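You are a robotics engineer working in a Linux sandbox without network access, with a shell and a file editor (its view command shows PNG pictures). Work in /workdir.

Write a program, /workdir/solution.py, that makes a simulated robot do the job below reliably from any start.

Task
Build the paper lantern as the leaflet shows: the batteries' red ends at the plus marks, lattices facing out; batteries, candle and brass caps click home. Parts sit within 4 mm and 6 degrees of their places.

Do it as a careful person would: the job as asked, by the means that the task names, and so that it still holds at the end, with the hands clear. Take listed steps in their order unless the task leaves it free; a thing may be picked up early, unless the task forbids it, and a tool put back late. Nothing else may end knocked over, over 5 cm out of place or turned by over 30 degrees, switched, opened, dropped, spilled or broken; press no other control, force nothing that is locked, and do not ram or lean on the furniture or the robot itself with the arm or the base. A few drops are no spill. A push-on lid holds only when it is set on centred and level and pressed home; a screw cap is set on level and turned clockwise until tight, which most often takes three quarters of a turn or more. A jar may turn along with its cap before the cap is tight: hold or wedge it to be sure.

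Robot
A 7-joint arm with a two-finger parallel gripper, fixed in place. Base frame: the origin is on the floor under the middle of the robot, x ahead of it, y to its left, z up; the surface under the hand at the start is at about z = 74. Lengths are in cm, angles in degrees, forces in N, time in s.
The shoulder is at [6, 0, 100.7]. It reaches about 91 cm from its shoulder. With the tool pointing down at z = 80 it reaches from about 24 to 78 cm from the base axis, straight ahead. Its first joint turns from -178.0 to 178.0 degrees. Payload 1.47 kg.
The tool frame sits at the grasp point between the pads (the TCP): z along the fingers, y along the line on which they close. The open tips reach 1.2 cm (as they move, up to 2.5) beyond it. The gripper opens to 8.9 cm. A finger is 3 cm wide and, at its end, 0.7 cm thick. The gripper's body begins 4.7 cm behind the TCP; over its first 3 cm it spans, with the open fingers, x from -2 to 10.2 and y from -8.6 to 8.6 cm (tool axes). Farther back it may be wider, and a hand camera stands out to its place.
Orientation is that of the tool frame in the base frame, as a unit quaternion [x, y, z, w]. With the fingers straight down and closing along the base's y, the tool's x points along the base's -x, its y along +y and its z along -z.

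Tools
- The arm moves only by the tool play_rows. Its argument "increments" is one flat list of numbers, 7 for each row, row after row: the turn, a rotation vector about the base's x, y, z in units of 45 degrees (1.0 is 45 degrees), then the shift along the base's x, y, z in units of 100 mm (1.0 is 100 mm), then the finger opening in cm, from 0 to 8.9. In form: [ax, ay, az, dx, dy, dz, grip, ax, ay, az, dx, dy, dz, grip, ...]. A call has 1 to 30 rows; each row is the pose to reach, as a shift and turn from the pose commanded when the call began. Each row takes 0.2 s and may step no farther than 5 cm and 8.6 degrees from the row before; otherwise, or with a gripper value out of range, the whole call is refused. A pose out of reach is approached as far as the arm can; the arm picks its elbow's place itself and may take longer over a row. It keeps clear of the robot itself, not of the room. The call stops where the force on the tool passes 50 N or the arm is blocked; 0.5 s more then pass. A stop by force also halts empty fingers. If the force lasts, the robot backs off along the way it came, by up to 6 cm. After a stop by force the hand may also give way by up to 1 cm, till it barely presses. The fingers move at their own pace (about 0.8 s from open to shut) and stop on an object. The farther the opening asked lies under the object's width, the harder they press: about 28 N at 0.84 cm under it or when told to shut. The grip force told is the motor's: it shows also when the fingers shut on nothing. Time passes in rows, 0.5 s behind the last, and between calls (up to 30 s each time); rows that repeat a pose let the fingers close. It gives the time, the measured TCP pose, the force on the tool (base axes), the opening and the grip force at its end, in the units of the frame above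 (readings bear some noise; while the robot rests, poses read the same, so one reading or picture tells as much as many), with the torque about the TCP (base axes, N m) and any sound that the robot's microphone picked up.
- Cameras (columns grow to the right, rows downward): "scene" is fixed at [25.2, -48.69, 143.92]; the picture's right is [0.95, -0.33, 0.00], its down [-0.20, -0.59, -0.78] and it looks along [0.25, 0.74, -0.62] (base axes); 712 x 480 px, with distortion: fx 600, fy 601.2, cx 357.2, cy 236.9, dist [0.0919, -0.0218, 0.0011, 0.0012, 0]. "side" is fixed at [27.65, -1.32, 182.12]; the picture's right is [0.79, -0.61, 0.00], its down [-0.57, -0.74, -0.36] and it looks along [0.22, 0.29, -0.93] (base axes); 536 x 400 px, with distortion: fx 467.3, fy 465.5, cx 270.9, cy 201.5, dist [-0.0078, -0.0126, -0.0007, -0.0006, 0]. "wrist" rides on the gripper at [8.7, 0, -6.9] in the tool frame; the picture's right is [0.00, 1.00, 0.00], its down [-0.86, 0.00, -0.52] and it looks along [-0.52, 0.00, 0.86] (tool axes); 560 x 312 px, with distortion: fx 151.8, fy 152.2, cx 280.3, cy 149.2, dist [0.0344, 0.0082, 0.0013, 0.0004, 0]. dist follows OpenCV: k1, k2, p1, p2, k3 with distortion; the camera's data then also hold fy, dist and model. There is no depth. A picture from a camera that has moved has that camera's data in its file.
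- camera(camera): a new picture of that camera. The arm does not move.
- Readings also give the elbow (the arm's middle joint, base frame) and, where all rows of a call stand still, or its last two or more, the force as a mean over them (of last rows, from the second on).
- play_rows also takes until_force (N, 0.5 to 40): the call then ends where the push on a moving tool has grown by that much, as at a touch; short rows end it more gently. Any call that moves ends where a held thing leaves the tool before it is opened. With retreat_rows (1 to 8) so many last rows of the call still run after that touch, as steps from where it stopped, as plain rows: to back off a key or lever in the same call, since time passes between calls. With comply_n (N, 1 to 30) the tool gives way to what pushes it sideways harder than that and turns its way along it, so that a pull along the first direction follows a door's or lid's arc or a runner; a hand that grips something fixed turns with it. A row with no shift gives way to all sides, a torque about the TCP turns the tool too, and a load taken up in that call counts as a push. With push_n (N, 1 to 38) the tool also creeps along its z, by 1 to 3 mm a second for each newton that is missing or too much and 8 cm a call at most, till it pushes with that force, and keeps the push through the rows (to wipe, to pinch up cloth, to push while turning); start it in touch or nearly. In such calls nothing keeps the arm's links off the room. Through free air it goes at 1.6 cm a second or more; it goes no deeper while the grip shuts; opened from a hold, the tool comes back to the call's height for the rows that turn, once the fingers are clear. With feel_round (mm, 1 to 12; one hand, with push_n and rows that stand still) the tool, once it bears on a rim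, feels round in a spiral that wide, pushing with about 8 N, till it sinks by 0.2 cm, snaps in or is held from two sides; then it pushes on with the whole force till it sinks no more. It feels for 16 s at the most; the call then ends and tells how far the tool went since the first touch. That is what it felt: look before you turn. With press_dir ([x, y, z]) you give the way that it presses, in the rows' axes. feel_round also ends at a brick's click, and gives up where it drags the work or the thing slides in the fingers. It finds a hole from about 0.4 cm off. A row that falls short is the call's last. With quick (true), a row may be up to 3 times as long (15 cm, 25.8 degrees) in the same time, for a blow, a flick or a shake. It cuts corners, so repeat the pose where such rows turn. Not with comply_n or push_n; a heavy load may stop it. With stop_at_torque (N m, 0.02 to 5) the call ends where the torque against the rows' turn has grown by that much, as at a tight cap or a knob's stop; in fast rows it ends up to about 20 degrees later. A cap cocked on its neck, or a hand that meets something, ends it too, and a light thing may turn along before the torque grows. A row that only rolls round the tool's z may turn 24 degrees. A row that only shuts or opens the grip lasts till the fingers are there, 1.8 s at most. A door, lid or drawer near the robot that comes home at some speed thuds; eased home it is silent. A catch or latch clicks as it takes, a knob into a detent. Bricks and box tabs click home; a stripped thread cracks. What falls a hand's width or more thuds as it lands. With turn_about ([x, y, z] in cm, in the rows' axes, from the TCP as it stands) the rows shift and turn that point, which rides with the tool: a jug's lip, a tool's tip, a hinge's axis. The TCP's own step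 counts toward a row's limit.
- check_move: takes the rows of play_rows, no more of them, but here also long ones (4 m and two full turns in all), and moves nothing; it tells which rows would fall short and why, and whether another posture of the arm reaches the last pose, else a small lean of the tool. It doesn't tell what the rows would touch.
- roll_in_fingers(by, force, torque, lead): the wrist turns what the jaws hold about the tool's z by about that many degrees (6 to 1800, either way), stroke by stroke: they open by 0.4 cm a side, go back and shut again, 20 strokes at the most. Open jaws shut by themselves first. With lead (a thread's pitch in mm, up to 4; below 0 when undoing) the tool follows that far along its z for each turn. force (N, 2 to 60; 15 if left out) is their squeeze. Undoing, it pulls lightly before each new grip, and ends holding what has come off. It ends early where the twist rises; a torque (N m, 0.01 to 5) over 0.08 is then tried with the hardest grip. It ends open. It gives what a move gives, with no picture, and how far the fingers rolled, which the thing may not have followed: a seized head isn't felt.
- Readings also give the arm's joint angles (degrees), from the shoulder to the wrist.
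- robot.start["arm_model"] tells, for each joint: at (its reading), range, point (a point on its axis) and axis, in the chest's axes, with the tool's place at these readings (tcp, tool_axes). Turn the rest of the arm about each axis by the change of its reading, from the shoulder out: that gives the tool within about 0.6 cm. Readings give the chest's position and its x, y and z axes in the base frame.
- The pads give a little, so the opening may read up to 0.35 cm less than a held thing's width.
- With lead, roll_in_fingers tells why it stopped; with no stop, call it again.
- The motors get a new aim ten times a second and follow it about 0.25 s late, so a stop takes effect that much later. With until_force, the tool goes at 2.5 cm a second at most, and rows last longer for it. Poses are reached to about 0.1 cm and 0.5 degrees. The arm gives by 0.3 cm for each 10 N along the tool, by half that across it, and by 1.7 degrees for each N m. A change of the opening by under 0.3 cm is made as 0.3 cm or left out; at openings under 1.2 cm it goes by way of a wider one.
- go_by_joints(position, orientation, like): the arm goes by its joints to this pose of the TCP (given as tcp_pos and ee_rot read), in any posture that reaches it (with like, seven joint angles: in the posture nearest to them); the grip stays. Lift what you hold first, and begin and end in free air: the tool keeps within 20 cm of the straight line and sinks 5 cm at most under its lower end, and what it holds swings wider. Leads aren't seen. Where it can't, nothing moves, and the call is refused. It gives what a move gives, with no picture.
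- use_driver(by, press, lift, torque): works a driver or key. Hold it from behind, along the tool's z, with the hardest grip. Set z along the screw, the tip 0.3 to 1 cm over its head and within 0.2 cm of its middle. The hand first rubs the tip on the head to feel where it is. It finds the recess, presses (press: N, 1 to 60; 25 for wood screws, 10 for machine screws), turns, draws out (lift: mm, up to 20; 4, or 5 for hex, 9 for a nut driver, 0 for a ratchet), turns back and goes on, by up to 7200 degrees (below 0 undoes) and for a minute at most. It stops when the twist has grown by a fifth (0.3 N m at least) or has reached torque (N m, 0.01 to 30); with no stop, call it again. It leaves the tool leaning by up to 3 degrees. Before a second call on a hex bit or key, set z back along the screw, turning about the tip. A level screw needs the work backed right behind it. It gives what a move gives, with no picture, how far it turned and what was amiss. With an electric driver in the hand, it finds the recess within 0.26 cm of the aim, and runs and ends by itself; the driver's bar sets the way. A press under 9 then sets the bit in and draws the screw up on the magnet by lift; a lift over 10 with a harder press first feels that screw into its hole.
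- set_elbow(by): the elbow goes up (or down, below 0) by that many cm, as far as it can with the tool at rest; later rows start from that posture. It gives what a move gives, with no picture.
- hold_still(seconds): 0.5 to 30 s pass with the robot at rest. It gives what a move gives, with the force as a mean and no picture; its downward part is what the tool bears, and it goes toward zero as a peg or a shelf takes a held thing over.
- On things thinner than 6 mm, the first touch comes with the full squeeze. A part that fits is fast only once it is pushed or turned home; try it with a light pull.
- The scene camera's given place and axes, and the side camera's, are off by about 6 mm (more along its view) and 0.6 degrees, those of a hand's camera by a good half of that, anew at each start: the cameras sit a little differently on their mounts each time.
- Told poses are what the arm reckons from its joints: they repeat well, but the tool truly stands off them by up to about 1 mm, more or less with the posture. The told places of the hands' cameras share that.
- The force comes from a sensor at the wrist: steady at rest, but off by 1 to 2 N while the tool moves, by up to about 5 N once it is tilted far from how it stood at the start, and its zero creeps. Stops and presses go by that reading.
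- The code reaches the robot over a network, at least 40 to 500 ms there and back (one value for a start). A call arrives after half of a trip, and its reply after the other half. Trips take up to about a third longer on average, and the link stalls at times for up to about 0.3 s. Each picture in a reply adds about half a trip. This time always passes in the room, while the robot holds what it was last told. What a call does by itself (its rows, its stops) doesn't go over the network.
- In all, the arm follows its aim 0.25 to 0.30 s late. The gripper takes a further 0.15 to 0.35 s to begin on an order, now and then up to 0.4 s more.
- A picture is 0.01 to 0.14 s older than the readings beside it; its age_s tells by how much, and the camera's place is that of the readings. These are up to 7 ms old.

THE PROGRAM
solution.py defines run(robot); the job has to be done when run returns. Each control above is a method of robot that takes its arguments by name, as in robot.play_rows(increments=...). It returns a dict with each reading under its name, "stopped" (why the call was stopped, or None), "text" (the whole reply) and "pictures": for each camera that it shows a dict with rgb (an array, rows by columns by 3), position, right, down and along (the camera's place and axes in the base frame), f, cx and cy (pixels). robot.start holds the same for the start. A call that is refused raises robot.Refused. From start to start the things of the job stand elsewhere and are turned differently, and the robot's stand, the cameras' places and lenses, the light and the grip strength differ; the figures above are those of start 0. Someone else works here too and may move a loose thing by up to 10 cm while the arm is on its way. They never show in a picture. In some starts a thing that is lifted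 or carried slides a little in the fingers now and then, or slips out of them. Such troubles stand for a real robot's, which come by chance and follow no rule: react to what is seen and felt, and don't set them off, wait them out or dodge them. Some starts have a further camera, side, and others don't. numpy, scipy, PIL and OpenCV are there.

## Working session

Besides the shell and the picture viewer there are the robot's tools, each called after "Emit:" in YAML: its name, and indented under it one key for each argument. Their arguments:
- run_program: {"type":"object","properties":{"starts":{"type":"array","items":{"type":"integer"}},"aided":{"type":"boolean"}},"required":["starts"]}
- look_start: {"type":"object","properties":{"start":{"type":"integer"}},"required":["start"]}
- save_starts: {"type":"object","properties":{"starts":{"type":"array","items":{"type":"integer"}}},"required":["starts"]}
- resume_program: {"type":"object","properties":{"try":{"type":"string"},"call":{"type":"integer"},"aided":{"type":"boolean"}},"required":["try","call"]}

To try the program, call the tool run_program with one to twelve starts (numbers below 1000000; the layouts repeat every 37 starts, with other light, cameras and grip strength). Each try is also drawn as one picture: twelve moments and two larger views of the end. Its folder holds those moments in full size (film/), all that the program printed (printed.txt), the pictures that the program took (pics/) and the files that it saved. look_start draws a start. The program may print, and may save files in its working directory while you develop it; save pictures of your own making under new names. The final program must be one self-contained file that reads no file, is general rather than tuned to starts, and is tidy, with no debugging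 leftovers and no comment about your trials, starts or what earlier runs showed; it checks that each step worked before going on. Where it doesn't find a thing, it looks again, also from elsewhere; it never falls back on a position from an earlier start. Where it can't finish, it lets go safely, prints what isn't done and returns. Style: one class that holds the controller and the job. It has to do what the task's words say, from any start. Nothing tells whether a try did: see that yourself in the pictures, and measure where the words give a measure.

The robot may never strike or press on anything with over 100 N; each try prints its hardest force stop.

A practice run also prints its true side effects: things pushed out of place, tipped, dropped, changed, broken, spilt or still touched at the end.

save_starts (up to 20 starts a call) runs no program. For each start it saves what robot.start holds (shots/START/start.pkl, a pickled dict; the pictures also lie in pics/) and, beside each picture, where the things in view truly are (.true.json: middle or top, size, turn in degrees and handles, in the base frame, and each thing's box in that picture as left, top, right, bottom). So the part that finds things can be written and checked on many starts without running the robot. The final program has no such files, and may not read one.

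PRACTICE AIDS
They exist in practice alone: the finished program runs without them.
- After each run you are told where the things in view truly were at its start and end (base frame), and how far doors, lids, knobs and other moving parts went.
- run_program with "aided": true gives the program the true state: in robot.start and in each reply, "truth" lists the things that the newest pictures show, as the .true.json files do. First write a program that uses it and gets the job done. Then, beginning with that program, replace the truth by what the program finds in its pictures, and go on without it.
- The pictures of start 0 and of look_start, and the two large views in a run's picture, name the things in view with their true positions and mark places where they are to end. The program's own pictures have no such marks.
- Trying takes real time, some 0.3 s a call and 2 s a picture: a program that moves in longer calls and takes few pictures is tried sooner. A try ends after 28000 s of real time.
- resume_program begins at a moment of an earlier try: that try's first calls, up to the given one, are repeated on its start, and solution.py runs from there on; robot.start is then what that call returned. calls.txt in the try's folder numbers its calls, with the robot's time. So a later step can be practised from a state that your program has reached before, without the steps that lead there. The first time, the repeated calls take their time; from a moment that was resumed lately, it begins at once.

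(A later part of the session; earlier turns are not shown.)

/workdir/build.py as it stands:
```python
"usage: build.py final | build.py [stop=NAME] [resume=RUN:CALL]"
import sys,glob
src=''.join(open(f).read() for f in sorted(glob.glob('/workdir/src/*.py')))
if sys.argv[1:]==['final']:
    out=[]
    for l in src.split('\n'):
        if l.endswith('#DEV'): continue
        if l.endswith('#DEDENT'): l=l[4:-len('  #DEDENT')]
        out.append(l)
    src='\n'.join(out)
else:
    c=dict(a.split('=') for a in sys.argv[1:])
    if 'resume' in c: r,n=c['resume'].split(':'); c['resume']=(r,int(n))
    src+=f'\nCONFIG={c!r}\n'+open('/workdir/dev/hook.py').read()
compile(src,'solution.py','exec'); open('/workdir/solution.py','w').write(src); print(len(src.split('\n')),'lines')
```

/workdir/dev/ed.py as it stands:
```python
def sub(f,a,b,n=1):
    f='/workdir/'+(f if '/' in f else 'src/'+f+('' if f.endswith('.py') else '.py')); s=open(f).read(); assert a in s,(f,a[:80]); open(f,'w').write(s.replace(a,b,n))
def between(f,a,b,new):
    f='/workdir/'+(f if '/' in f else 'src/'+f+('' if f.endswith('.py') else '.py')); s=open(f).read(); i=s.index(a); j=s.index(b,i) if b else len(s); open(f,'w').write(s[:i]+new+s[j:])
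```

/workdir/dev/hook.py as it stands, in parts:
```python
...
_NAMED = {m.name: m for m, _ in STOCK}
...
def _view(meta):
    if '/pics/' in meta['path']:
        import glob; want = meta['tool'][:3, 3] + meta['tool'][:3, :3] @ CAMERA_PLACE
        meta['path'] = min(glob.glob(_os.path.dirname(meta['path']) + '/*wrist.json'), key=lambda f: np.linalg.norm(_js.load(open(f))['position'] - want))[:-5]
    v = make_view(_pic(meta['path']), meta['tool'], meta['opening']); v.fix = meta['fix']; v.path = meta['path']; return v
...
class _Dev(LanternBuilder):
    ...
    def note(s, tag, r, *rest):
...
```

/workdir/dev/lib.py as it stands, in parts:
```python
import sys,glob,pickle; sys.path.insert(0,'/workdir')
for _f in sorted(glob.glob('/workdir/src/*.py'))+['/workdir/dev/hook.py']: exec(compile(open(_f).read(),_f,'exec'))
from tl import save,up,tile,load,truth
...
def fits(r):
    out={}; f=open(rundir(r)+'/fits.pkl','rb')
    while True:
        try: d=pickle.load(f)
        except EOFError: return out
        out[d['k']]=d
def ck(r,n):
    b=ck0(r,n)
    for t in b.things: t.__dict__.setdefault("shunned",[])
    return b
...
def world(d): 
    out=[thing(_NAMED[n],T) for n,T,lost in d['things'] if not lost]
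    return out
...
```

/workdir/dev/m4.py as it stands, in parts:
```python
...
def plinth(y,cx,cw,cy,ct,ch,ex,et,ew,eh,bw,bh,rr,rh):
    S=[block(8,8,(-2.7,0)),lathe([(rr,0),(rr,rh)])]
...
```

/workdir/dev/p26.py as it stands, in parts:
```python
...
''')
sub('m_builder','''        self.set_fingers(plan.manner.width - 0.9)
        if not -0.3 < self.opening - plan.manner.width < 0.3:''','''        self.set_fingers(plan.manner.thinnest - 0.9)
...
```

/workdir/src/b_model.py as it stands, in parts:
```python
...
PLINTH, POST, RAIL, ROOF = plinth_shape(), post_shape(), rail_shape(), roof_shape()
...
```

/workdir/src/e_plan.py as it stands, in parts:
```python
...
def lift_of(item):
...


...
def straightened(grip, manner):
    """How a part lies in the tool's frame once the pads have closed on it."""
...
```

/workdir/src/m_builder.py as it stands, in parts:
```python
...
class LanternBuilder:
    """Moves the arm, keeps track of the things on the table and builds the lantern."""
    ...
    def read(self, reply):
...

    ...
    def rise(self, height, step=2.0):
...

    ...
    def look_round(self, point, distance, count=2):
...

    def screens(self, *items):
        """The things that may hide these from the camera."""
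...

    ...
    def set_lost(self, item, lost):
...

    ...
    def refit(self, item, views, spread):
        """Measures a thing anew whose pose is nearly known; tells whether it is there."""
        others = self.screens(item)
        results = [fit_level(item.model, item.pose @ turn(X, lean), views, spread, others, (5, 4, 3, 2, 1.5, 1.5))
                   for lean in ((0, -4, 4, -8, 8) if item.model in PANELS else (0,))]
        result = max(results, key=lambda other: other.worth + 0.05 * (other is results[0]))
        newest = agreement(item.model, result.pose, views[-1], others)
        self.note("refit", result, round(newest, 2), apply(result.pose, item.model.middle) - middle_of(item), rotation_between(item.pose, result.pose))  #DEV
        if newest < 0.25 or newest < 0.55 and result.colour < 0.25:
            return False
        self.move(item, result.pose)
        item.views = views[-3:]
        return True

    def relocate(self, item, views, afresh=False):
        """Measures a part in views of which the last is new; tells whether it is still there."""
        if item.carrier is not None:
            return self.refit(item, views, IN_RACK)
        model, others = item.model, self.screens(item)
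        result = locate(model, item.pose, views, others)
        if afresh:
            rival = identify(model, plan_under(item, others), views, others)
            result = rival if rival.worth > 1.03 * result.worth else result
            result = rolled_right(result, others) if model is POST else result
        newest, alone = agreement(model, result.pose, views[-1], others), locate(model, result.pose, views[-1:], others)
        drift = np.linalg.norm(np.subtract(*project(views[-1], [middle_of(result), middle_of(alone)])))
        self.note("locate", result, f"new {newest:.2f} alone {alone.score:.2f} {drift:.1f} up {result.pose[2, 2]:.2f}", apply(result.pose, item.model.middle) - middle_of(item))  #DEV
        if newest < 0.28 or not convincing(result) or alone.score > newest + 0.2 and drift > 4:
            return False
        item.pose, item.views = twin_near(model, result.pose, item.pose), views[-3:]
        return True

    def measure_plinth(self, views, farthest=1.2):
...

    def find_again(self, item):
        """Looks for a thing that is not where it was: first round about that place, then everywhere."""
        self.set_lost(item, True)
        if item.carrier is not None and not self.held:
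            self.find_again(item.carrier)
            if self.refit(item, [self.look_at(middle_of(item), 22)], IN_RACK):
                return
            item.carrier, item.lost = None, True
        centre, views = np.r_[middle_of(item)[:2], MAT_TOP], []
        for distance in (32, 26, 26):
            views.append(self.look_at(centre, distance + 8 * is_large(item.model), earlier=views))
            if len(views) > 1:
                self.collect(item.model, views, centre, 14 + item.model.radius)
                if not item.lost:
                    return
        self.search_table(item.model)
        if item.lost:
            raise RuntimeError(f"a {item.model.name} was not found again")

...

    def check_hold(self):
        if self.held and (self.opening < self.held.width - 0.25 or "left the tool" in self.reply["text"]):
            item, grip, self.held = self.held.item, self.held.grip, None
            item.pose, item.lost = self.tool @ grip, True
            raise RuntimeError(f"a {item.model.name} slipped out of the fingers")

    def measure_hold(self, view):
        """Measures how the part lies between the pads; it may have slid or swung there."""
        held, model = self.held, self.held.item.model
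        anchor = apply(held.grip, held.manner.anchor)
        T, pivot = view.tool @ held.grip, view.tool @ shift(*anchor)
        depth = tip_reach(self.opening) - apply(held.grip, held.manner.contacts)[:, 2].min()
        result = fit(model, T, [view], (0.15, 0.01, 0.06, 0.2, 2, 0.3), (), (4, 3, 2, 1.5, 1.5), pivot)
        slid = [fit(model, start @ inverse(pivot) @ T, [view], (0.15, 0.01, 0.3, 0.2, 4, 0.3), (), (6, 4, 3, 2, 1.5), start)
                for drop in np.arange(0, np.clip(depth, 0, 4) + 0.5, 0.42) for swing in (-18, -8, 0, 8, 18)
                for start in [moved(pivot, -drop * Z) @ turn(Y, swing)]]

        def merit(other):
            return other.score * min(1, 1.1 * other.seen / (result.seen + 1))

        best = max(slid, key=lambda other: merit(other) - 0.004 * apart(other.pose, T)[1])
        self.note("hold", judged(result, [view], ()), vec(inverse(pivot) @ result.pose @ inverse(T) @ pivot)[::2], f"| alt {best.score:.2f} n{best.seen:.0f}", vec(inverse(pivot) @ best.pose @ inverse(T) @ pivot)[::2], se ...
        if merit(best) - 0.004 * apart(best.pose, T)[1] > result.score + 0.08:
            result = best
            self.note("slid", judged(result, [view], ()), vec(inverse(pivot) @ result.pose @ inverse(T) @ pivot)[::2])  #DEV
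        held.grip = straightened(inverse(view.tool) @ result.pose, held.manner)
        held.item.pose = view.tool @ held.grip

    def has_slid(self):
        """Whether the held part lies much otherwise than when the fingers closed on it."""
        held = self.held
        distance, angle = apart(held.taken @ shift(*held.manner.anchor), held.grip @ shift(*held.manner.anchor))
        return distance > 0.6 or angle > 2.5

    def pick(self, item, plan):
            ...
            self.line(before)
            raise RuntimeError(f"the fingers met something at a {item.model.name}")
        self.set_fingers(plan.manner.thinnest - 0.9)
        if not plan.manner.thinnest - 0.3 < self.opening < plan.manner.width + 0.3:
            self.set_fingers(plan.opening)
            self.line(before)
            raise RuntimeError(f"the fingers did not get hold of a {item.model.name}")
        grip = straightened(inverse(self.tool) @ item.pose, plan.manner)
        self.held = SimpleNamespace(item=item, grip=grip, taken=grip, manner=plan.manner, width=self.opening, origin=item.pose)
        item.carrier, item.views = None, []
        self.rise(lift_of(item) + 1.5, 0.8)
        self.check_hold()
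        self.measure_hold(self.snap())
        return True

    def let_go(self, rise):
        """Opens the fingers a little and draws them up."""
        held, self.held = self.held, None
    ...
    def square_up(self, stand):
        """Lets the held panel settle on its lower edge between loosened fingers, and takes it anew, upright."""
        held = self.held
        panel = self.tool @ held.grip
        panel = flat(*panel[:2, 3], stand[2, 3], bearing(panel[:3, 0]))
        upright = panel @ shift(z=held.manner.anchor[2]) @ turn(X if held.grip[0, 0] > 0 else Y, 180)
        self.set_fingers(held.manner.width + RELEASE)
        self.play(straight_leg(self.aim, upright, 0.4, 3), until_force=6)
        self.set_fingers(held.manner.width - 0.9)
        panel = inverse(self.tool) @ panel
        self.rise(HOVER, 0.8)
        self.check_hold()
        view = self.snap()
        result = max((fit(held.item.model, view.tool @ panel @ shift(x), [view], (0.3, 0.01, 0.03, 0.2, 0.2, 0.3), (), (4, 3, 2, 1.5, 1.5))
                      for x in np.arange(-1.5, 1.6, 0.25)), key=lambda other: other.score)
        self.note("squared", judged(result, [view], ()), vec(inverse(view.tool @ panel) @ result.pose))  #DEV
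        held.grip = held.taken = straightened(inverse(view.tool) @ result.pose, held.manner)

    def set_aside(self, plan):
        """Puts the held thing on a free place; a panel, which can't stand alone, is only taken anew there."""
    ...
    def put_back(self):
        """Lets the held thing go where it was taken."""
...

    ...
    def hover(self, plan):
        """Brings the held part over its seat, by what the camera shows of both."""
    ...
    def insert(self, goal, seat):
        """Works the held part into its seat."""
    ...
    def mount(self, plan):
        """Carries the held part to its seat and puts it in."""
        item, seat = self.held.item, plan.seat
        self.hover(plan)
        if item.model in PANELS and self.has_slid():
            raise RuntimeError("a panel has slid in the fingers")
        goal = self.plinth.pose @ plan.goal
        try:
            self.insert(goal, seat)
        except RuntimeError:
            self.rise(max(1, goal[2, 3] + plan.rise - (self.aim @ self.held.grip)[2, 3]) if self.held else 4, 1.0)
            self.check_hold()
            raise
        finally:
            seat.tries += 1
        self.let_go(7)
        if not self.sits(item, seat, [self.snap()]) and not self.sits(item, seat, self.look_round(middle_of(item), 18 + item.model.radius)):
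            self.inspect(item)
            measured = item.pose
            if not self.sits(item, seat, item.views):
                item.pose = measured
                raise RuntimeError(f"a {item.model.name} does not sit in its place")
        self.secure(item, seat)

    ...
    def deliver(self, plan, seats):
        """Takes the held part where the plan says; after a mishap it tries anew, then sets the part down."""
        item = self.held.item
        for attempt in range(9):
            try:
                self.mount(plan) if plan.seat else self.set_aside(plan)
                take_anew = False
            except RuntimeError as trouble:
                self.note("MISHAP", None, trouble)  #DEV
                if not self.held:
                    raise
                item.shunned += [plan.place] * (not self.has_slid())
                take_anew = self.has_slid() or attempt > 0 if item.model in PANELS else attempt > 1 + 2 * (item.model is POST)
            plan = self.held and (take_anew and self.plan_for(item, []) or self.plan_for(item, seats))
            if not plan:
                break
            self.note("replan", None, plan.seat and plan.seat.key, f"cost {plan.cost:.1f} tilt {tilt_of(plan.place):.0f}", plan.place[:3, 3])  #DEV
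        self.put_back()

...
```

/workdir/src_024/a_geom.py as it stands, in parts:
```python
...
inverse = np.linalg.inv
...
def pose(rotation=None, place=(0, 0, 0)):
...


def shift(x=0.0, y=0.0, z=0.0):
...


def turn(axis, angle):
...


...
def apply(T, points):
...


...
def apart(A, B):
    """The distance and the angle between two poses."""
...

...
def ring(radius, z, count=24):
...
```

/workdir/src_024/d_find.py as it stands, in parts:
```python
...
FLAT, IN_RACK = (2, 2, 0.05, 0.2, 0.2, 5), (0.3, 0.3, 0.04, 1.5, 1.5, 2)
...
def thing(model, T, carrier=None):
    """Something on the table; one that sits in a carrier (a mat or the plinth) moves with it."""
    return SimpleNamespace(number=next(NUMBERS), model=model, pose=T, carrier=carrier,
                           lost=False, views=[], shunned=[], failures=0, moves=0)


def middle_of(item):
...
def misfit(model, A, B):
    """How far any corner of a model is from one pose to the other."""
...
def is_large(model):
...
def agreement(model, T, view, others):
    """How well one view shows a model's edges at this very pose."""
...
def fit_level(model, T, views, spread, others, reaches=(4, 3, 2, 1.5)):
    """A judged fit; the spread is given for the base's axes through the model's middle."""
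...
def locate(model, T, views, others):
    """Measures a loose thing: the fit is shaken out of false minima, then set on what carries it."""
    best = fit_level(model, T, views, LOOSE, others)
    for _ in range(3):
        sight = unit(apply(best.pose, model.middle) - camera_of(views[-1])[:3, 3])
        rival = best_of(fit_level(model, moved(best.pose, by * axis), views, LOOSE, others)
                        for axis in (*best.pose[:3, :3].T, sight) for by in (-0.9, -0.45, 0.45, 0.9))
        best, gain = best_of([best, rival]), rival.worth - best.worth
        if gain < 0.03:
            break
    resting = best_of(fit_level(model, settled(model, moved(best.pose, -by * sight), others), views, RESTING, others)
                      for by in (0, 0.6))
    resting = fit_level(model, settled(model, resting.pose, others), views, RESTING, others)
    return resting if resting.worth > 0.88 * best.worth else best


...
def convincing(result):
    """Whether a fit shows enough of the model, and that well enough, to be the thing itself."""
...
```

```bash
cd /workdir && cat > dev/p27.py <<'EOF'
import sys; sys.path.insert(0,'/workdir/dev')
from ed import *
# A
between('m_builder','    def check_hold(self):','    def measure_hold','''    def check_hold(self):
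        """Notes whether the held part has left the fingers, or has worked its way to their edge."""
        held = self.held
        if held and (self.opening < self.asked + 0.2 or "left the tool" in self.reply["text"]):
            held.item.pose, held.item.lost, self.held = self.tool @ held.grip, True, None
            raise RuntimeError(f"a {held.item.model.name} slipped out of the fingers")
        if held and self.opening < held.width - 0.25:
            held.width, held.shaky = self.opening, True

''')
sub('m_builder','''manner=plan.manner, width=self.opening, origin=item.pose)
        item.carrier, item.views = None, []
        self.rise(lift_of(item) + 1.5, 0.8)
        self.check_hold()
''','''manner=plan.manner, width=self.opening,
                                    origin=item.pose, shaky=False)
        item.haunts, item.carrier, item.views = [(item.pose, item.carrier)], None, []
        self.rise(lift_of(item) + 1.5, 0.8)
        self.check_hold()
        if self.held.shaky:
            self.put_back()
            raise RuntimeError(f"a {item.model.name} was badly held")
''')
sub('m_builder','''        return distance > 0.6 or angle > 2.5
''','''        return distance > 0.6 or angle > 2.5 or held.shaky
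''')
sub('m_builder','''        if item.model in PANELS and self.has_slid():
            raise RuntimeError("a panel has slid in the fingers")
        goal = self.plinth.pose @ plan.goal
''','''        if self.held.shaky or item.model in PANELS and self.has_slid():
            raise RuntimeError(f"a {item.model.name} has slid in the fingers")
        goal = self.plinth.pose @ plan.goal
''')
sub('m_builder','''        item, seat = self.held.item, plan.seat
        self.hover(plan)
''','''        item, seat = self.held.item, plan.seat
        item.haunts.insert(0, (self.plinth.pose @ seat.pose, None))
        self.hover(plan)
''')
sub('m_builder','''                take_anew = self.has_slid() or attempt > 0 if item.model in PANELS else attempt > 1 + 2 * (item.model is POST)
''','''                patience = 0 if item.model in PANELS else 3 if item.model is POST else 1
                take_anew = attempt > patience or self.held.shaky or item.model in PANELS and self.has_slid()
''')
sub('m_builder','''        held.grip = held.taken = straightened(inverse(view.tool) @ result.pose, held.manner)
''','''        held.grip = held.taken = straightened(inverse(view.tool) @ result.pose, held.manner)
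        held.width, held.shaky = self.opening, False
''')
# E
sub('d_find','lost=False, views=[], shunned=[],','lost=False, views=[], haunts=[], shunned=[],')
sub('m_builder','''    def find_again(self, item):
        """Looks for a thing that is not where it was: first round about that place, then everywhere."""
        self.set_lost(item, True)
''','''    def try_haunts(self, item):
        """Whether a lost part is back where it was taken, or in the seat that it was being taken to."""
        model = item.model
        for T, carrier in item.haunts[:1] + item.haunts[1:][-1:]:
            if np.linalg.norm((apply(T, model.middle) - middle_of(item))[:2]) < 8:
                views = self.look_round(apply(T, model.middle), 17 + model.radius / 2)
                result = fit_level(model, T, views, IN_RACK, self.screens(item))
                self.note("haunt", result, round(misfit(model, result.pose, T), 2))  #DEV
                if convincing(result) and misfit(model, result.pose, T) < 0.6:
                    item.pose, item.carrier, item.lost, item.views = result.pose, carrier, False, views
                    return True
        return False

    def find_again(self, item):
        """Looks for a thing that is not where it was: first round about that place, then everywhere."""
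        self.set_lost(item, True)
''')
sub('m_builder','''            item.carrier, item.lost = None, True
        centre,''','''            item.carrier, item.lost = None, True
        if self.try_haunts(item):
            return
        centre,''')
# F
sub('d_find','''    return resting if resting.worth > 0.88 * best.worth else best
''','''    return resting if resting.worth > 0.88 * best.worth and resting.seen > 0.6 * best.seen else best
''')
# G
sub('m_builder','''        results = [fit_level(item.model, item.pose @ turn(X, lean), views, spread, others, (5, 4, 3, 2, 1.5, 1.5))
                   for lean in ((0, -4, 4, -8, 8) if item.model in PANELS else (0,))]
''','''        starts = [turn(X, lean) for lean in ((0, -4, 4, -8, 8) if item.model in PANELS else (0,))]
        starts += [shift(*by) for radius in (0.5, 1.1) for by in ring(radius, 0, 4)]
        results = [fit_level(item.model, item.pose @ start, views, spread, others, (5, 4, 3, 2, 1.5, 1.5)) for start in starts]
''')
# H
sub('m_builder','''alone.score > newest + 0.2 and drift > 4:
            return False
''','''alone.score > newest + 0.2 and drift > 4:
            if afresh or not convincing(alone) or misfit(model, alone.pose, item.pose) > 0.7:
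                return False
            result, views = alone, views[-1:]
''')
EOF
python dev/p27.py && sed -i 's/t.__dict__.setdefault("shunned",\[\])/t.__dict__.setdefault("shunned",[]); t.__dict__.setdefault("haunts",[])/' dev/lib.py && cat > dev/t35.py <<'EOF'
# replay refits of a run with the present code
exec(open('/workdir/dev/lib.py').read())
import sys
for r in sys.argv[1:]:
    F=fits(r); out=[]
    for k,d in F.items():
        if d['tag']=='refit':
            b=LanternBuilder.__new__(LanternBuilder); b.things=world(d); m=_NAMED[d['model']]
            c=[t for t in b.things if t.model is m]
            if not c: continue
            it=min(c,key=lambda t:apart(t.pose,d['pose'])[0]); 
            vs=[_view(v) for v in d['views']]
            got=[]
            b.note=lambda tag,res,*a: got.append(res)
            T0=it.pose.copy()
            b.refit(it,vs,(0.5,0.5,0.03,0.1,0.1,2) if is_large(m) else IN_RACK)
            old=agreement(m,d['pose'],vs[-1],b.screens(it))
            dd=misfit(m,got[0].pose,d['pose'])
            if dd>0.15: print(r,k,m.name,f'moved {dd:.2f} s{got[0].score:.2f} old(newest){old:.2f}',apply(got[0].pose,m.middle)-apply(d['pose'],m.middle))
EOF
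python dev/t35.py 024_start21 024_start22 024_start25 024_start27
```

```text
024_start21 7 mat of the panels moved 0.75 s0.62 old(newest)0.38 [ 0.46 -0.5  -0.03]
024_start21 8 leaflet moved 1.31 s0.55 old(newest)0.35 [-0.81 -0.78  0.  ]
024_start21 182 cream panel moved 1.17 s0.63 old(newest)0.54 [ 0.75 -0.83 -0.01]
024_start21 183 cream panel moved 1.09 s0.67 old(newest)0.71 [ 0.71 -0.8   0.01]
024_start21 196 cream panel moved 0.70 s0.71 old(newest)0.59 [ 0.47 -0.49  0.  ]
024_start21 197 cream panel moved 0.74 s0.77 old(newest)0.73 [ 0.49 -0.55  0.  ]
024_start21 210 red panel moved 1.01 s0.82 old(newest)0.71 [ 0.7  -0.72 -0.  ]
024_start21 225 red panel moved 1.02 s0.82 old(newest)0.64 [ 0.68 -0.74 -0.01]
024_start21 226 red panel moved 1.04 s0.75 old(newest)0.72 [ 0.68 -0.76  0.  ]
024_start25 6 mat of the posts moved 1.20 s0.53 old(newest)0.65 [0.9  0.77 0.03]
024_start25 8 leaflet moved 1.64 s0.59 old(newest)0.42 [-0.38 -0.87 -0.  ]
024_start25 99 red panel moved 0.79 s0.48 old(newest)0.44 [0.28 0.28 0.01]
```

```bash
cd /workdir && grep -E "#(1|5|6|7|8|99|100|101) " runs/024_start25/log.txt | cut -c1-200; grep -E "refit #[0-9]+ post" runs/024_start25/log.txt | head -3 | cut -c1-200
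```

```text
9 13s found #1 mat of the posts s0.41 c0.99 n1564 at[70.2  10.91 75.36]
17 33s calibrated #5 plinth s0.67 c0.85 n5247 at[45.09 30.8  75.98] err[-0.01  0.   -0.02] yaw0 t0 [0.69 0.62 0.68 0.66] [-0.23 -0.1   0.67 -0.43 -0.28  0.01]
25 44s refit #6 mat of the posts s0.70 c0.40 n2136 at[69.71 11.53 75.41] 0.65 [-0.49  0.62  0.01] [-0.1  -0.07 -0.13]
25 44s refit #7 mat of the panels s0.67 c0.74 n1780 at[26.37 54.83 75.06] 0.45 [-0.43 -0.06 -0.04] [-0.02 -0.02 -0.52]
25 44s refit #8 leaflet s0.32 c0.83 n501 at[72.71 54.02 86.55] 0.42 [-0.01 -0.13 -0.  ] [-0.   -0.    1.54]
294 583s refit #99 red panel s0.44 c1.00 n389 at[31.93 50.09 80.69] err[ 0.13  0.09 -0.01] yaw0 t0 0.44 [ 0.17  0.06 -0.01] [-2.49  2.98  0.07]
297 588s refit #100 red panel s0.69 c0.78 n781 at[31.75 49.97 80.71] err[-0.05 -0.03  0.01] yaw1 t0 0.66 [-0.18 -0.12  0.03] [ 2.14 -2.57  0.38]
302 596s hold #101 red panel s0.81 c0.87 n313 at[31.63 50.14 84.32] err[-0.17  0.14 -0.08] yaw0 t1 [-0.09  0.04 -0.39] | alt 0.82 n314 [-0.05  0.08 -0.96] 0.61
155 293s refit #50 post s0.70 c1.00 n461 at[68.65 22.71 81.9 ] err[0.05 0.1  0.07] yaw2 t0 0.7 [ 0.21 -0.1  -0.  ] [ 0.27 -0.11  1.38]
157 297s refit #51 post s0.72 c0.95 n716 at[68.62 22.68 81.9 ] err[0.03 0.08 0.08] yaw2 t0 0.75 [-0.03 -0.02  0.  ] [-0.2   0.16  0.03]
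173 327s refit #57 post s0.79 c1.00 n310 at[72.75 17.66 81.9 ] err[0.05 0.06 0.07] yaw1 t0 0.79 [ 0.17 -0.13 -0.  ] [-0.25 -0.12  0.04]
```

```bash
cd /workdir && cat > dev/p28.py <<'EOF'
import sys; sys.path.insert(0,'/workdir/dev')
from ed import *
between('m_builder','        starts = [turn(X, lean) for lean','        newest = agreement(item.model, result.pose, views[-1], others)','''
        def best(starts):
            return [fit_level(item.model, item.pose @ T, views, spread, others, (5, 4, 3, 2, 1.5, 1.5)) for T in starts]

        results = best(turn(X, lean) for lean in ((0, -4, 4, -8, 8) if item.model in PANELS else (0,)))
        result = max(results, key=lambda other: other.worth + 0.05 * (other is results[0]))
        shifted = best(shift(*by) for radius in (0.5, 1.1) for by in ring(radius, 0, 4))
        result = max([result] + shifted, key=lambda other: other.score + 0.05 * (other is result))
''')
sub('m_builder','        def best(starts):','        def fits(starts):')
sub('m_builder','results = best(turn','results = fits(turn')
sub('m_builder','shifted = best(shift','shifted = fits(shift')
EOF
python dev/p28.py; python dev/t35.py 024_start21 024_start22 024_start25 024_start27 024_start18 024_start24 024_start29 022_start3 022_start8
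```

```text
024_start21 7 mat of the panels moved 0.83 s0.64 old(newest)0.38 [ 0.56 -0.6   0.01]
024_start21 8 leaflet moved 1.31 s0.55 old(newest)0.35 [-0.81 -0.78  0.  ]
024_start21 182 cream panel moved 1.17 s0.63 old(newest)0.54 [ 0.75 -0.83 -0.01]
024_start21 183 cream panel moved 1.09 s0.67 old(newest)0.71 [ 0.71 -0.8   0.01]
024_start21 196 cream panel moved 0.70 s0.71 old(newest)0.59 [ 0.47 -0.49  0.  ]
024_start21 197 cream panel moved 0.74 s0.77 old(newest)0.73 [ 0.49 -0.55  0.  ]
024_start21 210 red panel moved 1.01 s0.82 old(newest)0.71 [ 0.7  -0.72 -0.  ]
024_start21 211 red panel moved 1.06 s0.50 old(newest)0.26 [ 0.61 -0.8   0.  ]
024_start21 225 red panel moved 1.02 s0.82 old(newest)0.64 [ 0.68 -0.74 -0.01]
024_start21 226 red panel moved 1.04 s0.75 old(newest)0.72 [ 0.68 -0.76  0.  ]
024_start25 8 leaflet moved 1.64 s0.59 old(newest)0.42 [-0.38 -0.87 -0.  ]
024_start25 99 red panel moved 0.62 s0.75 old(newest)0.44 [-0.17 -0.15  0.01]
024_start24 8 leaflet moved 0.64 s0.45 old(newest)0.82 [-0.61 -0.05 -0.  ]
```

```bash
cd /workdir && (timeout 550 python dev/t16.py 2 3 4 6 7 8 9 10 20 26 27 33 2>&1 | cut -c1-260 | tail -30)
```

```text
2 batt r58 seat5.8(23/26); cand r62 stage8.0(27/58) seat0.6; cap r34 stage2.3 stage7.3(7/58) seat1.1
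3 batt r67 stage2.4 seat3.0(0/14); post r75 seat3.7(23/22); post r79 seat6.4(37/38); rail r54 stage5.5(27/0) seat0.9; rail r62 NONE(1s) at[67.39  7.01 74.73] z[ 0.14  0.1  -0.98]; rail r66 stage5.0(18/0) seat0.8
4 cand r63 stage2.0 stage4.7(38/43) seat0.6
6 batt r54 stage2.3 seat1.3; cand r54 stage4.7(37/43) seat0.7
7 batt r51 stage2.2 seat1.6; cand r60 stage2.1 stage5.9(30/50) seat0.6; crea r74 seat4.4(23/22)
8 cand r59 stage7.5(23/58) seat0.6
9 batt r60 stage2.4 seat1.7; batt r74 stage2.4 seat2.3; cand r59 stage10.9(27/58) seat0.6; rail r57 seat3.6(18/0); cap r49 stage3.7(8/0) stage7.2(7/58) seat1.1
10 cand r59 stage5.5(37/43) seat0.6; rail r44 seat4.1(9/0); rail r48 seat3.9(9/0)
20 batt r68 seat4.3(0/24); cand r60 stage7.2(23/12)[13s] stage6.0(30/50) seat0.7; rail r51 seat4.2(10/0)
26 batt r66 stage0.9 seat1.3; batt r75 stage5.1(15/0) seat1.2; cand r68 stage4.8(38/43) seat0.6; post r77 seat5.2(30/30); rail r60 seat4.0(11/0); cap r48 stage3.6(20/0) stage7.4(8/58) seat1.2
27 batt r51 stage2.7 seat1.7; cand r55 stage1.0 stage4.7(37/43) seat0.6; rail r44 stage3.6(5/0) seat0.7
33 batt r57 stage1.2 seat1.6; batt r80 stage4.5(23/0) seat1.8; cand r67 stage0.7 stage4.5(37/43) seat0.6; post r73 seat3.6(7/7); crea r73 seat4.1(15/15); cap r69 NONE(1s) at[ 4.38 69.37 74.74] z[ 0.74 -0.67  0.06]; cap r75 seat4.5(15/15); cap r54 stage4.5(4/0)
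```

```bash
cd /workdir && python build.py && rm -rf src_025 && cp -r src src_025
```

```text
2201 lines
```

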